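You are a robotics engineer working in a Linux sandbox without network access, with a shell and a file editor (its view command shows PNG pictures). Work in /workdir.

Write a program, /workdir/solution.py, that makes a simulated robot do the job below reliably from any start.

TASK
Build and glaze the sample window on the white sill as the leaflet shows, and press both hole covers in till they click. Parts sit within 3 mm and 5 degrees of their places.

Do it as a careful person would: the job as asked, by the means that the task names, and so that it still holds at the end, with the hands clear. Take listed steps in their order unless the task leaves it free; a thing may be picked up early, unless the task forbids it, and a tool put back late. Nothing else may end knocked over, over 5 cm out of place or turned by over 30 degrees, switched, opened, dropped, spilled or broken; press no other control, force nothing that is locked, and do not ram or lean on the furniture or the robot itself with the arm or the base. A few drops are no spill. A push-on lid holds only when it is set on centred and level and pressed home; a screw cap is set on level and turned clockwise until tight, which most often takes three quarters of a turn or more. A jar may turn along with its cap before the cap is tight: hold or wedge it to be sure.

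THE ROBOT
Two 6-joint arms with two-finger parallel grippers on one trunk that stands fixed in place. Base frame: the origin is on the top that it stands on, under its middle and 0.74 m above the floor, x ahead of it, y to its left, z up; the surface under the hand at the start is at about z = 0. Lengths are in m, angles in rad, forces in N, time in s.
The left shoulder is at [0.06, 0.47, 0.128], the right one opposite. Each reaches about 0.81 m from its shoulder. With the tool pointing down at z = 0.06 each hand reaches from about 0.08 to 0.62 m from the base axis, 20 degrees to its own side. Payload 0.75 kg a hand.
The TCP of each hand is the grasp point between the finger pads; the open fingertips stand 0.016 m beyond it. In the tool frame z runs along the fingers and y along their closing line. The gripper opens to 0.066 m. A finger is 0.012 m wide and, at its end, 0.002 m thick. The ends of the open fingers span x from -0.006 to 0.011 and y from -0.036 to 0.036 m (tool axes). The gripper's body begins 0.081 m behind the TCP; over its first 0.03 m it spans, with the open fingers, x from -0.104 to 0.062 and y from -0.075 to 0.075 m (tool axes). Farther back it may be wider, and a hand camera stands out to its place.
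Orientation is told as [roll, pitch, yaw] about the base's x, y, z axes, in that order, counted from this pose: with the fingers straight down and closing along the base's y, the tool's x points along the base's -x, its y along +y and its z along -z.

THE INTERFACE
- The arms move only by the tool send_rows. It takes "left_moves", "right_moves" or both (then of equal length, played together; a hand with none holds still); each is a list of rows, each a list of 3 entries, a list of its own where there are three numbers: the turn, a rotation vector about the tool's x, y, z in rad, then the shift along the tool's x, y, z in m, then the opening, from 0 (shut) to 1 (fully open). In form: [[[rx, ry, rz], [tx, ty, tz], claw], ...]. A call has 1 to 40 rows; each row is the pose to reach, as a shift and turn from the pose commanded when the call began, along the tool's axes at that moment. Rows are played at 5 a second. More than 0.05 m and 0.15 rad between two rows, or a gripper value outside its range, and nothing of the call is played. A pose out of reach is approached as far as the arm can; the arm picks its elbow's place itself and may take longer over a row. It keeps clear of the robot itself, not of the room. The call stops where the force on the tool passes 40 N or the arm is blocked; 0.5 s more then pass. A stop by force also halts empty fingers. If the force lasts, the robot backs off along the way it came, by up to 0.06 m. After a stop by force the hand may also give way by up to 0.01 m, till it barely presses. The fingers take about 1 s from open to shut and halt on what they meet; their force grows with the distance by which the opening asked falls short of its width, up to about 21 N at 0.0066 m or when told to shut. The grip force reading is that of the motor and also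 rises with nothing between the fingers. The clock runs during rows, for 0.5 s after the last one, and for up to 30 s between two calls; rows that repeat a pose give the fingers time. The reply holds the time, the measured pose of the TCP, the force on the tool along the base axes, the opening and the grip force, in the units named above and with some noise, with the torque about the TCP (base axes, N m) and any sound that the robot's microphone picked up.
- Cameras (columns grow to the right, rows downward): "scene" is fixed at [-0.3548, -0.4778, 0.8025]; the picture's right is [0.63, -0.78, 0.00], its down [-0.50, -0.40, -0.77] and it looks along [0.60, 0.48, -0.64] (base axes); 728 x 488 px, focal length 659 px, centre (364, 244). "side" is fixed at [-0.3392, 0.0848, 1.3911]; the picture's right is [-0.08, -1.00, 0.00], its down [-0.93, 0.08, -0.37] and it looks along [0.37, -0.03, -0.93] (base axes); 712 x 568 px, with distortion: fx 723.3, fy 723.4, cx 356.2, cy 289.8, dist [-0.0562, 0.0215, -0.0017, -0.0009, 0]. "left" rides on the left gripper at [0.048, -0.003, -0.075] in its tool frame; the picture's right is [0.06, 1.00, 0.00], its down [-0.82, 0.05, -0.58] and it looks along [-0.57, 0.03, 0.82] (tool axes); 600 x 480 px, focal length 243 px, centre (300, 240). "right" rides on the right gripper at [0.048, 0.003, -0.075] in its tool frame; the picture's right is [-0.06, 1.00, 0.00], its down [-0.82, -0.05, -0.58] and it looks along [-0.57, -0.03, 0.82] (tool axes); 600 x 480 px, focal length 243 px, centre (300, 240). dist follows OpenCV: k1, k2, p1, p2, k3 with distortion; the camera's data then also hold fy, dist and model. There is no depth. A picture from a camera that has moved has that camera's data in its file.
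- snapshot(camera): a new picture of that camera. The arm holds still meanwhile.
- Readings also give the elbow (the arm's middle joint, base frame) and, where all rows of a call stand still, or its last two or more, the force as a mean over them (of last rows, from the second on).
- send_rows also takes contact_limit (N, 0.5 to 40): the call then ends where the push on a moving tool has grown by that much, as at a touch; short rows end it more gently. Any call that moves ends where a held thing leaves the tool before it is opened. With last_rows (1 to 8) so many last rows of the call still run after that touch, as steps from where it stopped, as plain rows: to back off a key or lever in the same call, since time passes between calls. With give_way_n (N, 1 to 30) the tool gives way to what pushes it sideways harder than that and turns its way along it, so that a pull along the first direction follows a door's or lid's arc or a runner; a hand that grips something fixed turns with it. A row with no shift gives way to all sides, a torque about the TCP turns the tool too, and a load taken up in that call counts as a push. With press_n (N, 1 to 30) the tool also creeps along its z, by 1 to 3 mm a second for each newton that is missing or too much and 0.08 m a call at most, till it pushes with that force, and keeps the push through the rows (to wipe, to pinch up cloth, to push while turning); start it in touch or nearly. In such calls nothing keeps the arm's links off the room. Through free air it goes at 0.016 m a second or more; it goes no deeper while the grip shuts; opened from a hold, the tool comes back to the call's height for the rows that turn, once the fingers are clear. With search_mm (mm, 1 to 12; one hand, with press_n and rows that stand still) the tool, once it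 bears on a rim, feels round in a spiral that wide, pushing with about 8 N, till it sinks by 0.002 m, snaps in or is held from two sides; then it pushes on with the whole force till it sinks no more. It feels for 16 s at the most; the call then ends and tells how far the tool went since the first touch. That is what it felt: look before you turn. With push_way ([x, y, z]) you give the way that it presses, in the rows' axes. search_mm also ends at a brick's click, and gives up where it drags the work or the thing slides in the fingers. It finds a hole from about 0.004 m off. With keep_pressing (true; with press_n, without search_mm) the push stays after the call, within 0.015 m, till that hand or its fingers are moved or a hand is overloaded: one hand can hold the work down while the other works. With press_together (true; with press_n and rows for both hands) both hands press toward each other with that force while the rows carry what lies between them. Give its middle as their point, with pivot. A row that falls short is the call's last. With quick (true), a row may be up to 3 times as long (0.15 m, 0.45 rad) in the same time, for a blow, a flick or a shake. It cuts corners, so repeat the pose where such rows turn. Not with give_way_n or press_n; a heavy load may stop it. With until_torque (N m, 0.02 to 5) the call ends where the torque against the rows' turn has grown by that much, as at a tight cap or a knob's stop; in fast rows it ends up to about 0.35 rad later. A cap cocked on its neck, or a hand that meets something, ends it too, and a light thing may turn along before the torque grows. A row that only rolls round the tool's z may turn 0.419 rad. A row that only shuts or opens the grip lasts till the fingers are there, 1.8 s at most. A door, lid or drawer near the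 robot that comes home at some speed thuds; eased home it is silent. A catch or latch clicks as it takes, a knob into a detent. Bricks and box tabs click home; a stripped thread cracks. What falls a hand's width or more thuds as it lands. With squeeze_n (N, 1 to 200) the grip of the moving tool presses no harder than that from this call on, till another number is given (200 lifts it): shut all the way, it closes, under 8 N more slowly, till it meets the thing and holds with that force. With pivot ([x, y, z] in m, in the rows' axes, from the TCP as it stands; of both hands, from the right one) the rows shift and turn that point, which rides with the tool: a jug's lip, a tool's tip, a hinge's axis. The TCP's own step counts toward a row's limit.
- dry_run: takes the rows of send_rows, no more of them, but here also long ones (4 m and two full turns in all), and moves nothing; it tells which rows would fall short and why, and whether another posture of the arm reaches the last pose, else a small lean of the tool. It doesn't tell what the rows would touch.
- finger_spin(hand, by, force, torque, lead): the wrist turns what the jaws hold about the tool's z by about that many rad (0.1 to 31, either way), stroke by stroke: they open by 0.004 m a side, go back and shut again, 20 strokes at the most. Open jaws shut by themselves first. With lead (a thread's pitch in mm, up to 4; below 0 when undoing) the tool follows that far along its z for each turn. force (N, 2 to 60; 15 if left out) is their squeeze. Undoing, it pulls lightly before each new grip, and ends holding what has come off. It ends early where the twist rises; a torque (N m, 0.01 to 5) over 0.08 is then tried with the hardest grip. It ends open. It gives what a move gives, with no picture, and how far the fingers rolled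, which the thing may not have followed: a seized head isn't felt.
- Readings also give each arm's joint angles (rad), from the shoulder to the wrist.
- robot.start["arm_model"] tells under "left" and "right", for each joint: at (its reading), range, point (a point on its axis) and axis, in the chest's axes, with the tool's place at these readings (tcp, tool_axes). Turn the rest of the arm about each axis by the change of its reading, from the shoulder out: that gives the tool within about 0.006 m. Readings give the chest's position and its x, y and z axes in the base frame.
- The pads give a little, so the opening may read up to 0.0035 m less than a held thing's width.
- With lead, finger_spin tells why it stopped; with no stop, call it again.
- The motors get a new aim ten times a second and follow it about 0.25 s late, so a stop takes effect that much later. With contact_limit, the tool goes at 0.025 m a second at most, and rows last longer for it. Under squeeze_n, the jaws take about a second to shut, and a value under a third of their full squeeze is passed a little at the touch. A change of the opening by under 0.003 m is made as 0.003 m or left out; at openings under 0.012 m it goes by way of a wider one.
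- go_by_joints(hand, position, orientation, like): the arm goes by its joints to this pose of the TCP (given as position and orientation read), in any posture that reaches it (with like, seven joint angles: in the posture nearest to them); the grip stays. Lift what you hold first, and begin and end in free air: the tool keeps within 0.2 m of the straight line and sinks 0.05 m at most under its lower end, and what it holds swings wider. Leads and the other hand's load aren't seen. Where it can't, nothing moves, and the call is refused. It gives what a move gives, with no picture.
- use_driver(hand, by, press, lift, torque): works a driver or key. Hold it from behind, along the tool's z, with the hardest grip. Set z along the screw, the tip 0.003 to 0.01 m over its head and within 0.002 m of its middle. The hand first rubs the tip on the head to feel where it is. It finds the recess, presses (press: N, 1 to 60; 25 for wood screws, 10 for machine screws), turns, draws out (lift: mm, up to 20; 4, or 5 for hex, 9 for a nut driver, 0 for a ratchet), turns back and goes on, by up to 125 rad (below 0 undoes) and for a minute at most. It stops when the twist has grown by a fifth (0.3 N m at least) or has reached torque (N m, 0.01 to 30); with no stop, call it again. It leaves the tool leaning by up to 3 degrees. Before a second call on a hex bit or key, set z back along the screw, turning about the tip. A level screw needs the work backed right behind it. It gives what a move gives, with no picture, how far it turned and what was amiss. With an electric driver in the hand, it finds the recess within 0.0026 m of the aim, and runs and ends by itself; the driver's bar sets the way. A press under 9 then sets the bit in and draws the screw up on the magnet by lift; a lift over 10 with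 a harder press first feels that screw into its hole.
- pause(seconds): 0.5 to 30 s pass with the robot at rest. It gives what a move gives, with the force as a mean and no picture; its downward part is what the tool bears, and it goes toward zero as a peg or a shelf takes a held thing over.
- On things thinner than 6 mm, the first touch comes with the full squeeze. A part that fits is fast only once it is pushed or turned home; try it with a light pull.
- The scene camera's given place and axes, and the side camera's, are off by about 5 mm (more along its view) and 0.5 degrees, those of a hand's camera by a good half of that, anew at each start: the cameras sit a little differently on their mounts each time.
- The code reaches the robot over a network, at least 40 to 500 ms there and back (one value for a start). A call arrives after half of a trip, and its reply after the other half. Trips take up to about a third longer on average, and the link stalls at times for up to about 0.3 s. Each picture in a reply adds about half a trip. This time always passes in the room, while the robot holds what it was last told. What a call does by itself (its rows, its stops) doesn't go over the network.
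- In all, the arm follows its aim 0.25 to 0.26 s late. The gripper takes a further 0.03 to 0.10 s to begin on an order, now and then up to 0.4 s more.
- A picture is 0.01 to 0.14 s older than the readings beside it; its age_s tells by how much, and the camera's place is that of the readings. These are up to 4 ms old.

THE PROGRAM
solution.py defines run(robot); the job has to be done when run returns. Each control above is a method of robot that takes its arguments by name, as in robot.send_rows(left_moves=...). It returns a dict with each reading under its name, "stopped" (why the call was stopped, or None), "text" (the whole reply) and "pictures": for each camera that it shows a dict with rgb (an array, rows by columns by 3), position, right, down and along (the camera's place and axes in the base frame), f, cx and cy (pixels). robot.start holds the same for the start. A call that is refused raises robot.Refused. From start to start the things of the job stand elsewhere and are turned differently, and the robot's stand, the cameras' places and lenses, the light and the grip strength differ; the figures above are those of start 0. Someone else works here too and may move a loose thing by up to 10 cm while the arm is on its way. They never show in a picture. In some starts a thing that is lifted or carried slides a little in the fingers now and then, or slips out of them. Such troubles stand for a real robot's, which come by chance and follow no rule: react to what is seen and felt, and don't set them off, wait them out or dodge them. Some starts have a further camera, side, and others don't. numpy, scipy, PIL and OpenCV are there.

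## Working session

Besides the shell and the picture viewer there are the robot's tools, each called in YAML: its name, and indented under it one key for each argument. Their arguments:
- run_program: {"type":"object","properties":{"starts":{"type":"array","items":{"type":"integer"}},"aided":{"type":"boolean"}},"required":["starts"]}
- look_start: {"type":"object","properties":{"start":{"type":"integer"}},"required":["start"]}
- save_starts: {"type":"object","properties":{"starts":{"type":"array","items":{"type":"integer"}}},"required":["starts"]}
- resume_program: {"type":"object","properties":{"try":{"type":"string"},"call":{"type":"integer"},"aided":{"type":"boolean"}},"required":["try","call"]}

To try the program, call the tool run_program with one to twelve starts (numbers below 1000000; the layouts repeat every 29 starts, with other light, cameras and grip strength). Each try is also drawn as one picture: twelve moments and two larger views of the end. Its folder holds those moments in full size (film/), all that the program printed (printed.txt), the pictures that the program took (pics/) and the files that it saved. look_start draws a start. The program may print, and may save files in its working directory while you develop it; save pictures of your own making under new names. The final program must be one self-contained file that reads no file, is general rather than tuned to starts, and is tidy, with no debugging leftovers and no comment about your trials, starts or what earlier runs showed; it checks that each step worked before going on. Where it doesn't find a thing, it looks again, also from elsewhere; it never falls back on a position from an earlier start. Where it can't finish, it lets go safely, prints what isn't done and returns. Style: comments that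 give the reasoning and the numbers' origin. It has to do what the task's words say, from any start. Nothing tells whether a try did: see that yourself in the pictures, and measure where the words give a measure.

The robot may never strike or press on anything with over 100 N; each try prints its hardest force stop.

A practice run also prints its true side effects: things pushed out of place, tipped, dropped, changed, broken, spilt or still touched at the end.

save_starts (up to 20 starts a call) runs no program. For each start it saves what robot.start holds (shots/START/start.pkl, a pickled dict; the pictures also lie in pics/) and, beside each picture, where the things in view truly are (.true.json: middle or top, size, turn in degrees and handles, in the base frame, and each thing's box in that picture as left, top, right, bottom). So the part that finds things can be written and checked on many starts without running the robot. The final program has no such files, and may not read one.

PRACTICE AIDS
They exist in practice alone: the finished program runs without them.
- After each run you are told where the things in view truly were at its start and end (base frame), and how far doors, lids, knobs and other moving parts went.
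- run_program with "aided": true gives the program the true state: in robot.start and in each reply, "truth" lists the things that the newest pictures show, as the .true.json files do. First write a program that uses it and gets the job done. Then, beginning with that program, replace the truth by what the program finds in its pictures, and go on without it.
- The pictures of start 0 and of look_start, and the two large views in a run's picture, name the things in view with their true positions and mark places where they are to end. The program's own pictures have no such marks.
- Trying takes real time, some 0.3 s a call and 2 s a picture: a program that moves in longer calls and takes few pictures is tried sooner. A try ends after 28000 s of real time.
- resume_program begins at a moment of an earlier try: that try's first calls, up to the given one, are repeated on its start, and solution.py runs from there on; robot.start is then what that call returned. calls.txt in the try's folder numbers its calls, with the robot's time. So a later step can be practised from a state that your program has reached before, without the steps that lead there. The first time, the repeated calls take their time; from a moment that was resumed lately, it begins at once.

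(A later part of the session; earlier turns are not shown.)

```bash
cd /workdir; cat src/10_geom* src/20_shapes*
```

```text
import functools
import itertools
import re
import types

import cv2
import numpy as np
from scipy.spatial import cKDTree
from scipy.spatial.transform import Rotation

MM = 1e-3
DEG = np.pi / 180


class Trouble(Exception):
    """A step did not work out; the text says what was seen or felt."""


class Hopeless(Exception):
    """There is no point in trying again."""


# ---------------------------------------------------------------------------
# Rigid poses: 4 x 4 matrices, singly or in stacks
# ---------------------------------------------------------------------------

def turn(axis, angle):
    """Rotation about x (0), y (1) or z (2)."""
    angle = np.asarray(angle, float)
    m = np.tile(np.eye(4), angle.shape + (1, 1))
    i, j = (axis + 1) % 3, (axis + 2) % 3
    m[..., i, i] = m[..., j, j] = np.cos(angle)
    m[..., j, i] = np.sin(angle)
    m[..., i, j] = -np.sin(angle)
    return m


def shift(x=0.0, y=0.0, z=0.0):
    offset = np.stack(np.broadcast_arrays(x, y, z), -1)
    m = np.tile(np.eye(4), offset.shape[:-1] + (1, 1))
    m[..., :3, 3] = offset
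    return m


def flat_pose(x, y, yaw):
    """A pose on the table."""
    return shift(x, y) @ turn(2, yaw)


def inverse(m):
    out = np.zeros_like(m)
    out[..., :3, :3] = np.swapaxes(m[..., :3, :3], -1, -2)
    out[..., :3, 3:] = -out[..., :3, :3] @ m[..., :3, 3:]
    out[..., 3, 3] = 1
    return out


def apply(m, points):
    """Points (n x 3) under one pose, or under each pose of a stack."""
    points = np.asarray(points, float)
    if points.ndim == 1:
        return m[..., :3, :3] @ points + m[..., :3, 3]
    return points @ np.swapaxes(m[..., :3, :3], -1, -2) + m[..., None, :3, 3]


def from_twist(v):
    """The pose for [shift, rotation vector]."""
    v = np.asarray(v, float)
    m = shift(v[..., 0], v[..., 1], v[..., 2])
    m[..., :3, :3] = Rotation.from_rotvec(v[..., 3:]).as_matrix()
    return m


def to_twist(m):
    return np.concatenate([m[..., :3, 3], Rotation.from_matrix(m[..., :3, :3]).as_rotvec()], -1)


def yaw_of(m):
    return np.arctan2(m[..., 1, 0], m[..., 0, 0])


def norm(v):
    return np.linalg.norm(v, axis=-1)


def grid(*axes):
    """All combinations of the given values, one flat array for each axis."""
    return [a.ravel() for a in np.meshgrid(*axes, indexing='ij')]


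def best_of(options, score, enough=np.inf):
    """The best option and its score; the options are worked out only till one is good enough."""
    best, most = None, -np.inf
    for option in options:
        value = score(option)
        if value > most:
            best, most = option, value
        if most >= enough:
            break
    return best, most


TOOL_DOWN = np.diag([-1.0, 1.0, -1.0, 1.0])     # the tool's axes at zero roll, pitch and yaw


# ---------------------------------------------------------------------------
# Kinematics. Lengths are those of robot.start["arm_model"]; the six joints are
# base, shoulder, elbow, forearm roll, wrist pitch and tool roll.
# ---------------------------------------------------------------------------

UPPER_ARM = (0.06, 0.0, 0.3)
FOREARM = 0.3
HAND_LENGTH = 0.1997        # wrist centre to TCP
# The model's joint ranges less a margin for the offsets that calibration finds. The elbow
# also stays 0.25 rad short of straight and the wrist 0.25 rad off its singular line, and the
# shoulder does not lean so far back that the arm folds onto its own foot.
JOINT_LOW = np.array([-2.9, -0.9, 0.45, -2.0, 0.25, -2.93])
JOINT_HIGH = np.array([2.9, 1.17, 2.85, 2.0, 2.12, 2.93])


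def arm_frames(shoulder, q):
    """The frames at the elbow and at the wrist centre, and the tool's pose."""
    q = np.asarray(q, float)
    elbow = shift(*shoulder) @ turn(2, q[..., 0]) @ turn(1, q[..., 1]) @ shift(*UPPER_ARM)
    wrist = elbow @ turn(1, q[..., 2]) @ shift(z=FOREARM)
    hand = wrist @ turn(2, q[..., 3]) @ turn(1, q[..., 4]) @ turn(2, q[..., 5])
    return elbow, wrist, hand @ shift(z=HAND_LENGTH)


def forward(shoulder, q):
    return arm_frames(shoulder, q)[2]


def solve_joints(shoulder, tool):
    """Elbow-up joint angles for tool poses; NaN where the wrist is out of reach."""
    wrist = tool[..., :3, 3] - tool[..., :3, 2] * HAND_LENGTH - shoulder
    upper, crank = norm(UPPER_ARM), np.arctan2(UPPER_ARM[0], UPPER_ARM[2])
    cosine = ((wrist ** 2).sum(-1) - upper ** 2 - FOREARM ** 2) / (2 * upper * FOREARM)
    bend = np.arccos(np.where(np.abs(cosine) <= 1, cosine, np.nan))
    base = np.arctan2(wrist[..., 1], wrist[..., 0])
    lean = (np.arctan2(norm(wrist[..., :2]), wrist[..., 2]) - crank
            - np.arctan2(FOREARM * np.sin(bend), upper + FOREARM * np.cos(bend)))
    m = turn(1, -(lean + bend + crank)) @ turn(2, -base) @ tool
    return np.stack([base, lean, bend + crank, np.arctan2(m[..., 1, 2], m[..., 0, 2]),
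                     np.arccos(np.clip(m[..., 2, 2], -1, 1)),
                     np.arctan2(m[..., 2, 1], -m[..., 2, 0])], -1)


def in_range(q):
    return ((q >= JOINT_LOW) & (q <= JOINT_HIGH)).all(-1)


# ---------------------------------------------------------------------------
# Shapes. All sizes are in mm and were measured by fitting these models to
# close pictures from the hand cameras. A shape stands on its own z = 0.
# ---------------------------------------------------------------------------

TABLE, RED, WOOD, BLUE, WHITE, GREY, BLACK, PLAIN, NOT_TABLE = range(9)      # colour classes


def ring(points):
    return [(points[i], points[(i + 1) % len(points)]) for i in range(len(points))]


def rectangle(x0, x1, y0, y1, z):
    return ring([(x0, y0, z), (x1, y0, z), (x1, y1, z), (x0, y1, z)])


def uprights(x0, x1, y0, y1, z0, z1):
    return [((x, y, z0), (x, y, z1)) for x in (x0, x1) for y in (y0, y1)]


def circle(x, y, z, radius, corners=20):
    return [(x + radius * np.cos(a), y + radius * np.sin(a), z)
            for a in np.arange(corners) * 2 * np.pi / corners]


def box(x0, x1, y0, y1, z0, z1):
    return [sorted((x0, x1)), sorted((y0, y1)), sorted((z0, z1))]


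def box_edges(x0, x1, y0, y1, z0, z1):
    return (rectangle(x0, x1, y0, y1, z0) + rectangle(x0, x1, y0, y1, z1)
            + uprights(x0, x1, y0, y1, z0, z1))


def patch(colour, xs, ys, zs):
    """Points that should show in the given colour."""
    return [(x, y, z, colour) for x, y, z in itertools.product(xs, ys, zs)]


class Shape:
    """edges: what the fine fit looks for; solids: boxes that hide edges; marks: coloured
    points for the coarse search; bulk: boxes that the hands keep off; bodies: corner sets of
    round pieces, whose outline depends on the view."""

    def __init__(self, name, edges, solids, marks, bulk=None, bodies=(), spacing=0.009):
        self.name = name
        self.edges = np.array(edges, float).reshape(-1, 2, 3) * MM
        self.solids = np.array(solids, float).reshape(-1, 3, 2) * MM
        self.marks = np.array([m[:3] for m in marks], float) * MM
        self.colours = np.array([m[3] for m in marks], int)
        self.bodies = [np.array(b, float) * MM for b in bodies]
        if bulk is None:
            self.bulk = np.stack([self.solids[..., 0].min(0), self.solids[..., 1].max(0)], -1)[None]
        else:
            self.bulk = np.array(bulk, float) * MM
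        self.low, self.high = self.bulk[..., 0].min(0), self.bulk[..., 1].max(0)
        self.middle = (self.low + self.high) / 2
        self.corners = np.array(list(itertools.product(*zip(self.low, self.high))))
        self.skin = np.vstack([box_skin(b, spacing) for b in self.bulk])


def box_skin(bounds, spacing):
    """Points on the faces of a box, close enough that no finger passes between them."""
    axes = [np.linspace(a, b, int(np.ceil((b - a) / spacing)) + 1) for a, b in bounds]
    points = np.stack(grid(*axes), -1)
    return points[((points == bounds[:, 0]) | (points == bounds[:, 1])).any(1)]


# The sill's frame: x across it, y along it. Heights count from the table.
BOARD_TOP, SILL_TOP = 12.0, 40.2
SOCKET_Y, RECESS_Y = 178.2, (-126.1, -52.05, 52.05, 126.1)
SOCKET_DEPTH, RECESS_DEPTH = 20.0, 5.0


def make_jig():
    """The white sill, clamped on its wooden board."""
    top, rail_top, clamp_top = SILL_TOP, SILL_TOP + 7.9, BOARD_TOP + 11.6
    edges = (rectangle(-45, 45, -215, 215, BOARD_TOP) + rectangle(-18, 18, -190, 190, BOARD_TOP)
             + uprights(-18, 18, -190, 190, BOARD_TOP, top))
    bulk = [box(-45, 45, -215, 215, 0, BOARD_TOP), box(-18, 18, -190, 190, BOARD_TOP, top)]
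    solids = list(bulk)
    marks = (patch(WHITE, (-14, 0, 14), (-155, -95, -83, -25, 25, 83, 95, 155), [top])
             + patch(WOOD, (-40, -27, 27, 40), (-195, -90, -30, 30, 90, 195), [BOARD_TOP])
             + patch(WOOD, (-20, 0, 20), (-209, -200, 200, 209), [BOARD_TOP])
             + patch(TABLE, (-52, 52), range(-200, 201, 50), [0])
             + patch(TABLE, (-30, -10, 10, 30), (-223, 223), [0]))
    for y in (-SOCKET_Y, 0, SOCKET_Y):
        edges += rectangle(-14.2, 14.2, y - 8.2, y + 8.2, top)
    for y in RECESS_Y:
        edges += rectangle(-11.5, 11.5, y - 13.4, y + 13.4, top)
    for end in (-1, 1):
        edges.append(((-18, end * 190, top), (18, end * 190, top)))
        near, far = end * 22.65, end * 155.4
        for side in (-1, 1):
            outer, inner = side * 18, side * 14.65
            rail = (outer, inner, near, far)
            clamp = (outer, side * 37.9, end * 115.9, end * 164.9, BOARD_TOP, clamp_top)
            edges += rectangle(*rail, rail_top) + uprights(*rail, top, rail_top) + box_edges(*clamp)
            edges += [((inner, near, top), (inner, far, top)), ((outer, 0, top), (outer, near, top)),
                      ((outer, far, top), (outer, end * 190, top))]
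            solids += [box(*rail, top - 1, rail_top), box(*clamp)]
            bulk += [box(*rail, top, rail_top), box(*clamp)]
        marks += patch(RED, (-34, -28, -22), end * np.linspace(120, 161, 5), [clamp_top])
    return Shape('sill', edges, solids, marks, bulk)


def make_spigot():
    """16 x 28 x 46, with both ends chamfered."""
    edges = box_edges(-8, 8, -14, 14, 3.3, 42.7)
    for z, shoulder in ((0, 3.3), (46, 42.7)):
        edges += rectangle(-6, 6, -12, 12, z)
        edges += [((8 * i, 14 * j, shoulder), (6 * i, 12 * j, z)) for i in (-1, 1) for j in (-1, 1)]
    solids = [box(-8, 8, -14, 14, 3.3, 42.7), box(-6, 6, -12, 12, 0, 46)]
    return Shape('spigot', edges, solids, patch(GREY, (-5.5, 5.5), (-11, 0, 11), (4, 17, 30, 43)))


def make_block():
    """A setting block: 26 along its groove (x), 22 wide, 18 high."""
    half = [(11, 2), (11, 18), (6.9, 18), (3.75, 11.6), (3.75, 7.7)]
    profile = half + [(-y, z) for y, z in reversed(half)]
    edges = [((-13, y, z), (13, y, z)) for y, z in profile]
    for x in (-13, 13):
        edges += ring([(x, y, z) for y, z in profile])
    solids = [box(-13, 13, -11, 11, 2, 7.7), box(-11, 11, -9, 9, 0, 3)]
    for side in (-1, 1):
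        solids += [box(-13, 13, side * 11, side * 6.9, 2, 18), box(-13, 13, side * 11, side * 3.75, 2, 11.6)]
    return Shape('setting block', edges, solids, patch(BLUE, (-11, 0, 11), (-9, 9), (3, 9, 16)))


POST_HEIGHT = 104.0


def make_post(name, grooves):
    """A tube, 23.8 x 36 outside, with a glazing groove toward each side of x in grooves."""
    h, wall, lip = POST_HEIGHT, 11.9, 20.6
    back = -lip if -1 in grooves else -wall
    edges = rectangle(-8.2, 8.2, -14.2, 14.2, h) + rectangle(-8.2, 8.2, -14.2, 14.2, 0)
    solids = []
    for side in (-1, 1):
        y = side * 18
        edges += ring([(back, y, 0), (lip, y, 0), (lip, y, h), (back, y, h)])
        solids += [box(side * 8.2, side * wall, -18, 18, 0, h), box(-wall, wall, side * 14.2, y, 0, h)]
        if side not in grooves:
            edges += [((side * wall, -18, z), (side * wall, 18, z)) for z in (0, h)]
            continue
        inner, outer = side * wall, side * lip
        edges += [((inner, -6.9, h), (inner, 6.9, h)), ((inner, -3.8, 0), (inner, 3.8, 0))]
        for s in (-1, 1):
            face = [(s * 18, h), (s * 6.9, h), (s * 3.8, h - 6), (s * 3.8, 0), (s * 18, 0)]
            edges += ring([(outer, *p) for p in face])[:-1]
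            edges += [((inner, *p), (outer, *p)) for p in face[1:4]]
            solids += [box(side * 8.2, outer, s * 6.9, s * 18, 0, h),
                       box(side * 8.2, outer, s * 3.8, s * 18, 0, h - 6)]
    marks = patch(PLAIN, (back + 3, lip - 3), (-15, 15), np.linspace(4, h - 3, 7))
    return Shape(name, edges, solids, marks)


PANE_HEIGHT = 98.0


def make_pane(name):
    size = (-75.4, 75.4, -2.75, 2.75, 0, PANE_HEIGHT)
    return Shape(name, box_edges(*size), [box(*size)], patch(BLUE, range(-70, 71, 20), [0], (40, 65, 93)))


RAIL_TOP, RAIL_SHOULDER, HOLE_X = 37.0, 15.0, 178.0


def make_rail():
    size = (-190, 190, -18, 18, RAIL_SHOULDER, RAIL_TOP)
    edges = rectangle(*size[:4], RAIL_TOP) + uprights(*size)
    solids = [box(*size)]
    for x in (-SOCKET_Y, 0, SOCKET_Y):
        peg = (x - 8, x + 8, -14, 14, 5, RAIL_SHOULDER)
        edges += uprights(*peg) + rectangle(*peg[:5]) + rectangle(x - 5, x + 5, -11, 11, 0)
        solids += [box(*peg), box(x - 5, x + 5, -11, 11, 0, 5)]
    for end in (-1, 1):
        edges += ring(circle(end * HOLE_X, 0, RAIL_TOP, 6.35, 12))
        edges.append(((end * 190, -18, RAIL_SHOULDER), (end * 190, 18, RAIL_SHOULDER)))
        for side in (-18, 18):
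            lip = [(0, RAIL_SHOULDER), (23, RAIL_SHOULDER), (23, 7), (155, 7), (155, RAIL_SHOULDER),
                   (190, RAIL_SHOULDER)]
            edges += ring([(end * x, side, z) for x, z in lip])[:-1]
            solids.append(box(end * 23, end * 155, side, side * 0.22, 7, RAIL_SHOULDER + 1))
    marks = (patch(WHITE, np.linspace(-160, 160, 9), (-14, 14), [RAIL_TOP])
             + patch(WHITE, (-186, 186), (-14, -10, 10, 14), [RAIL_TOP])
             + patch(TABLE, (-198, 198), (-12, 0, 12), [RAIL_TOP]))
    return Shape('head rail', edges, solids, marks)


COVER_STEM, COVER_TOP = 8.0, 16.0


def make_cover():
    head = circle(0, 0, COVER_TOP, 9.6) + circle(0, 0, 15, 10.5) + circle(0, 0, COVER_STEM, 10.5)
    stem = circle(0, 0, COVER_STEM, 6.1) + circle(0, 0, 3, 6.1) + circle(0, 0, 0, 5.3)
    return Shape('hole cover', [], [box(-7, 7, -7, 7, 9, 15)], patch(BLACK, (-6, 0, 6), (-6, 0, 6), (9, 15)),
                 [box(-10.5, 10.5, -10.5, 10.5, 0, COVER_TOP)], [head, stem])


RACK_SLOT_X, RACK_FLOOR = 30.0, 6.0


def make_rack():
    """The wooden block whose two slots run along y."""
    size = (-50, 50, -60, 60, 0, 30)
    # The panes tint most of the wood, so the outline on the table has to tell where it is.
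    marks = (patch(WOOD, (-44, 0, 44), (-45, 0, 45), [28]) + patch(NOT_TABLE, (-46, -12, 12, 46), (-56, 56), [2])
             + patch(NOT_TABLE, (-46, 46), (-20, 20), [2])
             + patch(TABLE, (-55, 55), (-50, 0, 50), [0]) + patch(TABLE, (-12, 0, 12), (-65, 65), [0]))
    return Shape('rack', box_edges(*size), [box(*size)], marks)


def make_tray():
    """The small wooden plate with two holes. It takes no part in the job, but is in the way."""
    size = (-16, 16, -50, 50, 0, 8)
    return Shape('tray', box_edges(*size), [box(*size)], patch(WOOD, (-12, 12), range(-45, 46, 18), [8]))


def make_leaflet():
    """A card, 420 wide and 265 high, that leans back by 30 degrees from its foot at x = 0."""
    lean = np.tan(30 * DEG)
    edges = ring([(0, -210, 2), (0, 210, 2), (265 * lean, 210, 265), (265 * lean, -210, 265)])
    marks = patch(TABLE, [-8], range(-200, 201, 40), [0])
    for z in (6, 30, 60, 100, 150, 200, 255):
        marks += patch(WHITE, [z * lean], (-204, -70, 70, 204), [z]) + patch(TABLE, [z * lean], (-218, 218), [z])
    steps = [box(z * lean, 193, -210, 210, z, z + 13.25) for z in np.arange(20) * 13.25]
    return Shape('leaflet', edges, [box(160, 193, -210, 210, 0, 3)], marks, steps, spacing=0.03)


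def make_stand():
    """The robot's own trunk and the feet of its arms, in the base frame."""
    bulk = [box(-55, 55, -40, 40, 0, 90), box(-40, 40, -55, 55, 0, 90)]
    bulk += [box(-0.3 * z - 45, -0.3 * z + 40, -40, 40, z, z + 70) for z in range(90, 500, 70)]
    for y in (-470, 470):
        bulk += [box(-140, 160, y - 45, y + 45, 0, 13), box(-10, 130, y - 75, y + 75, 0, 13),
                 box(15, 105, y - 100, y + 100, 0, 13), box(-130, 120, y - 30, y + 30, 0, 160),
                 box(-130, 105, y - 48, y + 48, 0, 160), box(30, 90, y - 60, y + 60, 0, 160)]
    return Shape('trunk', [], bulk, [], bulk, spacing=0.02)


JIG, SPIGOT, BLOCK, RAIL, COVER = make_jig(), make_spigot(), make_block(), make_rail(), make_cover()
STILE, MULLION = make_post('stile', [1]), make_post('mullion', [-1, 1])
PANES = GREEN_PANE, BLUE_PANE = make_pane('green pane'), make_pane('blue pane')
RACK, TRAY, LEAFLET, STAND = make_rack(), make_tray(), make_leaflet(), make_stand()


def joined(parts):
    """One shape of several (shape, pose) that stand square to one another."""
    def moved(name):
        return np.vstack([np.sort(apply(pose, getattr(shape, name).transpose(0, 2, 1)), 1).transpose(0, 2, 1)
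                          for shape, pose in parts]) / MM

    edges = np.vstack([apply(pose, shape.edges) for shape, pose in parts]) / MM
    return Shape('window', edges, moved('solids'), [], moved('bulk'))
```

```bash
cd /workdir; cat src/40_arm* src/50_room*
```

```text
# ---------------------------------------------------------------------------
# The arms
# ---------------------------------------------------------------------------

FULL_GAP = 0.066
# The hand cameras' nominal places in the tool frame, as the start pictures give them.
MOUNTS = {'left': from_twist([0.0476, -0.0028, -0.0755, -0.4901, -0.4616, 1.4592]),
          'right': from_twist([0.0476, 0.0028, -0.0755, -0.4691, -0.4981, 1.5740])}


class Link:
    """The robot, with its newest readings."""

    def __init__(self, robot):
        self.robot, self.readings = robot, robot.start
        self.clicks = 0     # how many have been heard so far

    def call(self, name, **arguments):
        try:
            reply = getattr(self.robot, name)(**arguments)
        except self.robot.Refused as refusal:
            raise Trouble(f'{name} was refused: {refusal}') from refusal
        if 'left_position' in reply:
            self.readings = reply
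        self.clicks += bool(re.search('snap|click', str(reply.get('heard'))))
        return reply


class Arm:
    """One arm. Poses and joints are true ones unless they are called read or aim: the true
    joints are the read ones plus offsets, which calibration finds."""

    def __init__(self, link, side):
        self.link, self.side = link, side
        start = link.robot.start
        self.shoulder = np.add(start['chest position'], start['arm_model'][side]['point'][1]).round(3)
        self.offsets = np.zeros(6)
        self.mount = MOUNTS[side]
        # A picture's camera place differs from the tool's reading by a fixed shift.
        seen = given_pose(start['pictures'][side]) @ inverse(MOUNTS[side])
        self.camera_bias = shift(*(self.read_pose() - seen)[:3, 3])
        self.start_afresh()
        self.opening = FULL_GAP
        self.holding = None

    def start_afresh(self):
        """At the start and after a stop, the robot aims at where the hand is read."""
        self.aim = self.read_joints()
        self.lag = np.zeros(6)      # by how much the joints would rest behind the aim without friction
        self.doubt = 10.0           # the variance of lag, in units of one move's scatter

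    def reading(self, name):
        return self.link.readings[f'{self.side}_{name}']

    @property
    def gap(self):
        return self.reading('finger_gap')

    def read_pose(self):
        pose = shift(*self.reading('position'))
        pose[:3, :3] = Rotation.from_euler('xyz', self.reading('orientation')).as_matrix()
        return pose @ TOOL_DOWN

    def read_joints(self):
        q = solve_joints(self.shoulder, self.read_pose())
        if np.isnan(q).any():       # fully stretched: the coarser joint readings will do
            q = np.array(self.reading('joint angles'))[[0, 1, 3, 4, 5, 6]]
            q = q * ([-1, 1, 1, -1, 1, -1] if self.side == 'left' else 1)
        return q

    def joints_for_camera(self, camera):
        q = solve_joints(self.shoulder, self.camera_bias @ camera @ inverse(MOUNTS[self.side]))
        return self.read_joints() if np.isnan(q).any() else q

    def joints(self):
        return self.read_joints() + self.offsets

    def pose(self):
        return forward(self.shoulder, self.joints())

    def solve(self, tool):
        return solve_joints(self.shoulder, tool)

    def look(self):
        return View(self.link.call('snapshot', camera=self.side)['pictures'][self.side], self)

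    def dead_band(self):
        """How far each joint's aim must lead it before friction lets it move (rad), measured with
        small steps in free air. The shoulder's friction grows with its load, so with the reach."""
        reach = norm((apply(self.pose(), [0, 0, -HAND_LENGTH]) - self.shoulder)[:2])
        return np.array([2.6, max(30 * reach, 6.0), 7.0, 3.0, 3.6, 2.7]) * 1e-3

    def rows(self, aims):
        poses = inverse(forward(self.shoulder, self.aim)) @ forward(self.shoulder, aims)
        claw = float(np.clip(self.opening / FULL_GAP, 0, 1))
        return [[twist[3:].tolist(), twist[:3].tolist(), claw] for twist in to_twist(poses)]

    def play(self, aims, free=True, **options):
        """Send rows of aimed joints; tells why the robot stopped, if it did.

        A move that ends free of touch tells the lag. Each move also scatters by about 0.6 mm,
        which must not be chased, so the lag is averaged over the moves in one posture."""
        for first in range(0, len(aims), 40):
            part = np.array(aims[first:first + 40])
            expected = before = self.read_joints()
            reply = self.link.call('send_rows', **{f'{self.side}_moves': self.rows(part)}, **options)
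            if reply['stopped'] or 'out of reach' in reply['text']:
                self.start_afresh()
                return reply['stopped'] or 'out of reach'
            self.aim, band = part[-1], self.dead_band()
            for rest in part - self.lag:
                expected = np.clip(expected, rest - band, rest + band)
            self.doubt += 0.2 + (norm(expected - before) / 0.15) ** 2
            if free:
                self.lag = self.lag + (expected - self.read_joints()) * self.doubt / (self.doubt + 1)
                self.doubt /= self.doubt + 1
        return None

    def allowed(self, goal):
        """Whether the robot, which keeps its own distance from its body, would go down to this pose."""
        over = self.solve(shift(z=np.array([0.2, 0.1, 0])) @ goal) - self.offsets
        if np.isnan(over).any():
            return False
        aims = np.vstack([np.linspace(self.aim, over[0], 14)[1:], over[1:]])
        reply = self.link.call('dry_run', **{f'{self.side}_moves': self.rows(aims)})
        short = re.search(r'fall short: row ([\d, ]+)', reply['text'])
        return not short or str(len(aims)) not in re.findall(r'\d+', short.group(1))

    def follow(self, path, speed=0.03):
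        """Move through these joints with at most speed metres a row, easing in and out."""
        path = np.vstack([self.aim, np.asarray(path) - self.offsets + self.lag])
        fine = np.vstack([np.linspace(a, b, 8, endpoint=False) for a, b in zip(path, path[1:])] + [path[-1]])
        poses = forward(self.shoulder, fine)
        steps = to_twist(inverse(poses[:-1]) @ poses[1:])
        # A row may turn 0.15 rad; 0.12 leaves room for the bends between the fine steps.
        rows = np.maximum.reduce([norm(steps[:, :3]) / speed, norm(steps[:, 3:]) / 0.12,
                                  np.abs(np.diff(fine, axis=0)).max(1) / 0.12]) + 1e-6
        along = np.r_[0, np.cumsum(rows)]
        for count in range(1, 400):
            pace = np.minimum(np.minimum(np.arange(1, count + 1), np.arange(count, 0, -1)) / 2.5, 1)
            if pace.sum() >= along[-1]:
                break
        marks = np.cumsum(pace) / pace.sum() * along[-1]
        return self.play(np.stack([np.interp(marks, along, fine[:, j]) for j in range(6)], 1))

    def grip(self, opening):
        """Take the strain off the joints, so that the hand stays put, then move the fingers."""
        self.play([self.read_joints() + self.lag], free=False)
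        self.opening = float(np.clip(opening, 0, FULL_GAP))
        self.play([self.aim], free=False)

    def glide(self, goal, pace=0.012, **options):
        """Straight to goal from where the hand has got to, with each joint's lag and dead band
        made up for."""
        pose, q = self.pose(), self.joints()
        twist = to_twist(inverse(pose) @ goal)
        count = int(max(norm(twist[:3]) / pace, norm(twist[3:]) / 0.06)) + 1
        steps = self.solve(pose @ from_twist(np.linspace(0, twist, count + 1)[1:])) - q
        if np.isnan(steps).any() or np.abs(np.diff(steps, axis=0, prepend=0)).max() > 0.4:
            return 'out of reach'
        push = self.dead_band() * np.clip(steps / 0.002, -1, 1)
        return self.play(self.read_joints() + self.lag + steps + push, **options)


# ---------------------------------------------------------------------------
# What stands where, and how the hands get past it
# ---------------------------------------------------------------------------

# Boxes round the hand in the tool frame, from its outline as the other hand's camera sees it.
# For a finger, y counts outward from its pad.
FINGER_BOXES = np.array([box(-3, 9.5, 0, 2.5, 12, 16.5), box(-6, 11, 0, 4.5, 6, 12), box(-9, 13, 0, 8, 0, 6),
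                         box(-13, 15, 0, 13, -12, 0), box(-19, 19, 1, 19, -25, -12),
                         box(-29, 28, 3, 27, -73, -25)]) * MM
# The fingers' slide, the lump on its back, the camera and the wrist, each with 3 mm to spare.
BODY_BOXES = np.array([box(-33, 28, 0, 78, -108, -73), box(-110, -33, 0, 26, -142, -92),
                       box(28, 65, 0, 13, -97, -70), box(-45, 42, 0, 45, -230, -108)]) * MM
TRAVEL_FLOOR = 0.125        # over the tallest loose part, which someone may have moved unseen
WIDE_BERTH = 0.018          # three times what a fast hand strays from its path
SLANTS = [np.zeros(2)] + [drift * np.array([np.cos(a), np.sin(a)])
                          for drift in (0.3, 0.7) for a in np.arange(8) * np.pi / 4]
SIGHT = np.array([-0.21, 0, 0.978])     # from the camera, the middle of what the fingers leave free


def densely(vias, step):
    """Joint angles along the way through vias, at most step apart."""
    return np.vstack([np.linspace(a, b, int(np.abs(b - a).max() / step) + 2) for a, b in zip(vias, vias[1:])])


def hand_boxes(gap):
    """The half of the hand at y > 0; the other half mirrors it."""
    return np.vstack([FINGER_BOXES + np.array([0, gap / 2, 0])[:, None], BODY_BOXES])


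def box_corners(boxes):
    return np.array([corner for b in boxes for corner in itertools.product(*b)])


def box_distance(points, boxes):
    """For stacks of points (.. x n x 3): the least distance to the boxes, below 0 inside."""
    least = np.full(points.shape[:-2], np.inf)
    if points.shape[-2]:
        for bounds in boxes:
            out = np.abs(points - bounds.mean(1)) - (bounds[:, 1] - bounds[:, 0]) / 2
            least = np.minimum(least, (norm(np.maximum(out, 0)) + np.minimum(out.max(-1), 0)).min(-1))
    return least


def near_points(points, centres, radius):
    """Those points that lie within the box round the centres, widened by radius."""
    centres = centres.reshape(-1, 3)
    return points[((points > centres.min(0) - radius) & (points < centres.max(0) + radius)).all(1)]


def hand_clearance(tools, gap, points):
    """For a stack of tool poses: how far the hand is from the points."""
    out = np.empty(len(tools))
    for first in range(0, len(tools), 8):
        some = tools[first:first + 8]
        local = apply(inverse(some), near_points(points, apply(some, [-0.015, 0, -0.11]), 0.17))
        local[..., 1] = np.abs(local[..., 1])
        out[first:first + 8] = box_distance(local, hand_boxes(gap))
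    return out


def hand_corners(tools, gap):
    corners = box_corners(hand_boxes(gap))
    return apply(tools, np.vstack([corners, corners * [1, -1, 1]]))


def hand_height(tools, gap):
    return hand_corners(tools, gap)[..., 2].min(-1)


def part_clearance(shape, poses, points):
    """For a stack of a part's poses: how far it is from the points."""
    points = near_points(points, apply(poses, shape.corners), 0.04)
    return box_distance(apply(inverse(poses), points), shape.bulk)


class Thing:
    """A shape at a pose (None while it is not known)."""

    def __init__(self, shape, pose=None, fixed=False):
        self.shape, self.pose, self.fixed = shape, pose, fixed
        self.in_hand = None     # its pose in the tool's frame, while it is held
        self.grasp = None       # the planned tool pose in its own frame
        self.clearness = 0.0    # the share of its edges that the last close pictures showed
        self.last_seen = None   # where to look for it, once it is lost
        self.failed = []        # the arms and tool poses with which taking it went wrong

    def middle(self):
        return apply(self.pose, self.shape.middle)

    def lose(self):
        if self.pose is not None:
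            self.last_seen, self.pose = self.middle(), None


class Room:
    def __init__(self, robot):
        self.link = Link(robot)
        self.arms = [Arm(self.link, 'left'), Arm(self.link, 'right')]
        self.things = [Thing(STAND, np.eye(4), fixed=True)]

    def other(self, arm):
        return self.arms[arm is self.arms[0]]

    def blockers(self, *but):
        return [(t.shape, t.pose) for t in self.things
                if t.pose is not None and t.in_hand is None and t not in but]

    def obstacles(self, *but):
        return np.vstack([apply(pose, shape.skin) for shape, pose in self.blockers(*but)])

    def is_free(self, shape, pose):
        """Whether a part could be there without sticking in something known."""
        middles = [apply(at, other.middle) for other, at in self.blockers()]
        return part_clearance(shape, pose[None], np.vstack([self.obstacles(), middles]))[0] > -4 * MM

    def hand(self, arm):
        """A hand as something that blocks the view."""
        half = hand_boxes(arm.gap)
        boxes = np.vstack([half, np.sort(half * np.array([1, -1, 1])[:, None])]) / MM
        return Shape('hand', [], boxes, [], boxes, spacing=1), arm.pose()

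    def arm_points(self, arm):
        """Points on an arm's hand, on what it holds and on its forearm."""
        elbow, _, tool = arm_frames(arm.shoulder, arm.joints())
        half = np.vstack([box_skin(b, 0.025) for b in hand_boxes(arm.gap)])
        forearm = box_skin(np.array(box(-40, 40, -40, 40, -40, 300)) * MM, 0.03)
        points = [apply(tool, half), apply(tool, half * [1, -1, 1]),
                  apply(elbow @ turn(1, arm.joints()[2]), forearm)]
        if arm.holding:
            points.append(apply(tool @ arm.holding.in_hand, arm.holding.shape.skin))
        return np.vstack(points)

    def lowest(self, arm, tools):
        """The height of the lowest corner of the hand and of what it holds."""
        height = hand_height(tools, arm.opening)
        if arm.holding:
            held = apply(tools @ arm.holding.in_hand, arm.holding.shape.corners)
            height = np.minimum(height, held[..., 2].min(-1))
        return height

    def from_walls(self, elbows, tools):
        """Walls stand behind the table and to its right, well beyond the outermost thing on it."""
        places = np.array([pose[:2, 3] for _, pose in self.blockers()])
        back, right = max(0.72, places[:, 0].max() + 0.13), min(-0.61, places[:, 1].min() - 0.13)
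        # The upper arm's top swings out backward when the hand is drawn in.
        corners = np.concatenate([hand_corners(tools, FULL_GAP), apply(elbows, [[-0.065, 0, 0]])], -2)
        return np.minimum(back - corners[..., 0].max(-1), corners[..., 1].min(-1) - right)

    def clearance(self, arm, joints, points, gap=None):
        """For a stack of joint angles: the least room round the hand, its load and the forearm.
        With a gap, for the bare hand opened that far, and leaving the table aside."""
        elbows, wrists, tools = arm_frames(arm.shoulder, joints)
        if gap is None:
            room = np.minimum(hand_clearance(tools, max(arm.gap, arm.opening), points), self.lowest(arm, tools))
        else:
            room = hand_clearance(tools, gap, points)
        room = np.minimum(room, self.from_walls(elbows, tools))
        tall = points[points[:, 2] > min(wrists[:, 2, 3].min(), elbows[:, 2, 3].min()) - 0.07][::3]
        tall = tall[norm(tall[:, :2] - arm.shoulder[:2]) > 0.21]     # not the arm's own foot
        forearm = np.array([box(-35, 35, -35, 35, -300, 0)]) * MM
        room = np.minimum(room, box_distance(apply(inverse(wrists), tall), forearm))
        if arm.holding and gap is None:
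            room = np.minimum(room, part_clearance(arm.holding.shape, tools @ arm.holding.in_hand, points))
        return room

    def leeway(self, arm, vias, points):
        """The least room along a way, apart from where it only widens from a tight end."""
        path = densely(vias, 0.04)
        gone = np.r_[0, np.cumsum(np.abs(np.diff(path, axis=0)).max(1))]
        room = self.clearance(arm, path, points)
        widening = np.minimum(room[0] + 0.04 * gone, room[-1] + 0.04 * (gone[-1] - gone)) - 0.004
        return room[room < widening].min(initial=1.0)

    def rise(self, arm, q, floor, slant):
        """Joints that take the hand up, and aside by slant for each metre up, till nothing of it
        is under floor. Where the arm is too short for that, it draws in toward its shoulder."""
        tool, path = forward(arm.shoulder, q), [q]
        climb_by = floor - self.lowest(arm, tool)
        for up in np.linspace(0, climb_by, int(max(climb_by, 0) / 0.025 + 1.9))[1:]:
            raised = shift(*slant * up, up) @ tool
            wrist = apply(raised, [0, 0, -HAND_LENGTH]) - arm.shoulder
            spare = np.sqrt(max(0.588 ** 2 - wrist[2] ** 2, 0.01)) / norm(wrist[:2])
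            q = arm.solve(shift(*(wrist[:2] * min(spare - 1, 0))) @ raised)
            if not np.isnan(q).any():
                path.append(np.clip(q, JOINT_LOW, JOINT_HIGH))
        return path

    def way_up(self, arm, q, floor, points):
        """The steepest way up to floor that is clear."""
        ways = (self.rise(arm, q, floor, slant) for slant in SLANTS)
        return best_of(ways, lambda way: self.leeway(arm, way + way[::-1], points), WIDE_BERTH)[0]

    def routes(self, arm, start, goal, points):
        """Ways from start to goal, the shorter ones first."""
        ends = forward(arm.shoulder, np.array([start, goal]))
        if norm(ends[0, :2, 3] - ends[1, :2, 3]) < 0.09 or self.lowest(arm, ends).min() > TRAVEL_FLOOR:
            yield [start, goal]
        climbs = []
        for floor in TRAVEL_FLOOR + np.array([0.005, 0.04, 0.075, 0.11, 0.16]):
            climbs.append((self.way_up(arm, start, floor, points), self.way_up(arm, goal, floor, points)[::-1]))
            yield climbs[-1][0] + climbs[-1][1]
        for (up, down), share in itertools.product(climbs, (None, 0, 1)):
            # By way of a posture 0.35 m out and high over everything; the tool rolls before,
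            # on or after that stretch.
            a, b = up[-1].copy(), down[0].copy()
            a[1:5] = b[1:5] = [-0.15, 1.35, 0, 1.94]
            if share is not None:
                a[5] = b[5] = a[5] * share + b[5] * (1 - share)
            yield up + [a, b] + down

    def route(self, arm, goal):
        """The first route that keeps a wide berth, else the widest; None if all are too tight."""
        if np.isnan(goal).any():
            return None
        points = np.vstack([self.obstacles(), self.arm_points(self.other(arm))])
        vias, room = best_of(self.routes(arm, arm.joints(), goal, points),
                             lambda way: self.leeway(arm, way, points), WIDE_BERTH)
        return vias if room > 4 * MM else None

    def travel(self, arm, goal, route=None):
        """Take the hand to these joint angles."""
        route = route or self.route(arm, goal)
        if route is None:
            raise Trouble(f'no free way for the {arm.side} hand')
        stopped = arm.follow(route[1:])
        if stopped and re.search('force|blocked', stopped):
            # The way it came is the only one known to be free.
            path = densely(route, 0.03)
            at = norm(path - arm.joints()).argmin()
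            arm.follow(path[max(at - 8, 0):at + 1][::-1])
        if stopped and (stopped != 'out of reach' or np.abs(arm.joints() - goal).max() > 0.05):
            raise Trouble(stopped)

    def park(self, arm):
        """Out of the other arm's way, high over its own side of the table."""
        side = np.sign(arm.shoulder[1])
        goal = arm.solve(shift(0.34, side * 0.45, 0.29) @ TOOL_DOWN)
        if np.abs(arm.joints() - goal)[:3].max() > 0.1:
            self.travel(arm, goal)

    def viewpoints(self, arm, target, distance, attitudes, cost, blockers, points):
        """Joint angles from which the camera sees target, with the tool in one of the
        attitudes, the cheapest first. points are what the arm has to keep off."""
        tools = attitudes.copy()
        tools[:, :3, 3] = target - tools[:, :3, :3] @ (arm.mount[:3, 3] + distance * SIGHT)
        joints = arm.solve(tools)
        cost = (cost + 2 * np.maximum(0.7 - joints[:, 2], 0) + 2 * np.maximum(-0.4 - joints[:, 1], 0)
                + 0.05 * np.abs(joints - arm.joints()).sum(1))
        for i in sorted(np.flatnonzero(in_range(joints)), key=lambda k: cost[k]):
            eye = apply(tools[i], arm.mount[:3, 3])
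            if (not blocked(target[None], eye, blockers)[0]
                    and self.clearance(arm, joints[i:i + 1], points)[0] > 0.022):
                yield joints[i]

    def go_to_any(self, arm, goals):
        """Tells whether the hand got to one of the first few of these joint angles."""
        for q in itertools.islice(goals, 4):
            route = self.route(arm, q)
            if route:
                try:
                    self.travel(arm, q, route)
                    return True
                except Trouble as trouble:
                    print(f'The {arm.side} hand did not get to its viewpoint: {trouble}')
                    return False
        return False

    def look_at(self, arm, target, distance, floor=0.0, yaw=None, pitch=0.0, but=()):
        """A picture of target from above, or None if the hand can't get there. The hand leans
        away from its shoulder, or toward it, as far as it must to reach."""
        target = np.asarray(target, float)
        out = (target - arm.shoulder)[:2] / norm((target - arm.shoulder)[:2])
        yaws, leans = grid(np.arange(-180, 180, 15) * DEG, np.arange(-30, 61, 10) * DEG)
        attitudes = (from_twist(np.outer(leans, [0, 0, 0, out[1], -out[0], 0]))
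                     @ turn(2, yaws) @ turn(1, pitch) @ TOOL_DOWN)
        cost = 1.5 * np.abs(leans) + (0 if yaw is None else np.abs((yaws - yaw + np.pi) % (2 * np.pi) - np.pi))
        points = np.vstack([self.obstacles(), self.arm_points(self.other(arm))])
        goals = self.viewpoints(arm, target, distance, attitudes, cost, self.blockers(*but), points)
        high = (q for q in goals if self.lowest(arm, forward(arm.shoulder, q)) > floor)
        return arm.look() if self.go_to_any(arm, high) else None

    def watch(self, worker, target, heading, stroke):
        """Put the other hand's camera where it sees target from the side, as nearly along heading
        as it can, and clear of the worker, which is to go down by stroke."""
        arm = self.other(worker)
        aside, leans, rolls = grid(np.arange(-60, 61, 15) * DEG, np.array([40, 55, 70]) * DEG,
                                   np.arange(0, 360, 30) * DEG)
        attitudes = turn(2, heading + aside) @ turn(1, -leans) @ turn(2, rolls) @ TOOL_DOWN
        cost = 1.5 * aside ** 2 + 0.5 * (70 * DEG - leans) + 0.3 * np.abs(np.sin(rolls))
        busy = self.arm_points(worker)
        points = np.vstack([self.obstacles(), busy, busy - [0, 0, stroke / 2], busy - [0, 0, stroke]])
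        return any(self.go_to_any(arm, self.viewpoints(arm, target, distance, attitudes, cost,
                                                       [self.hand(worker)], points))
                   for distance in (0.22, 0.28))
```

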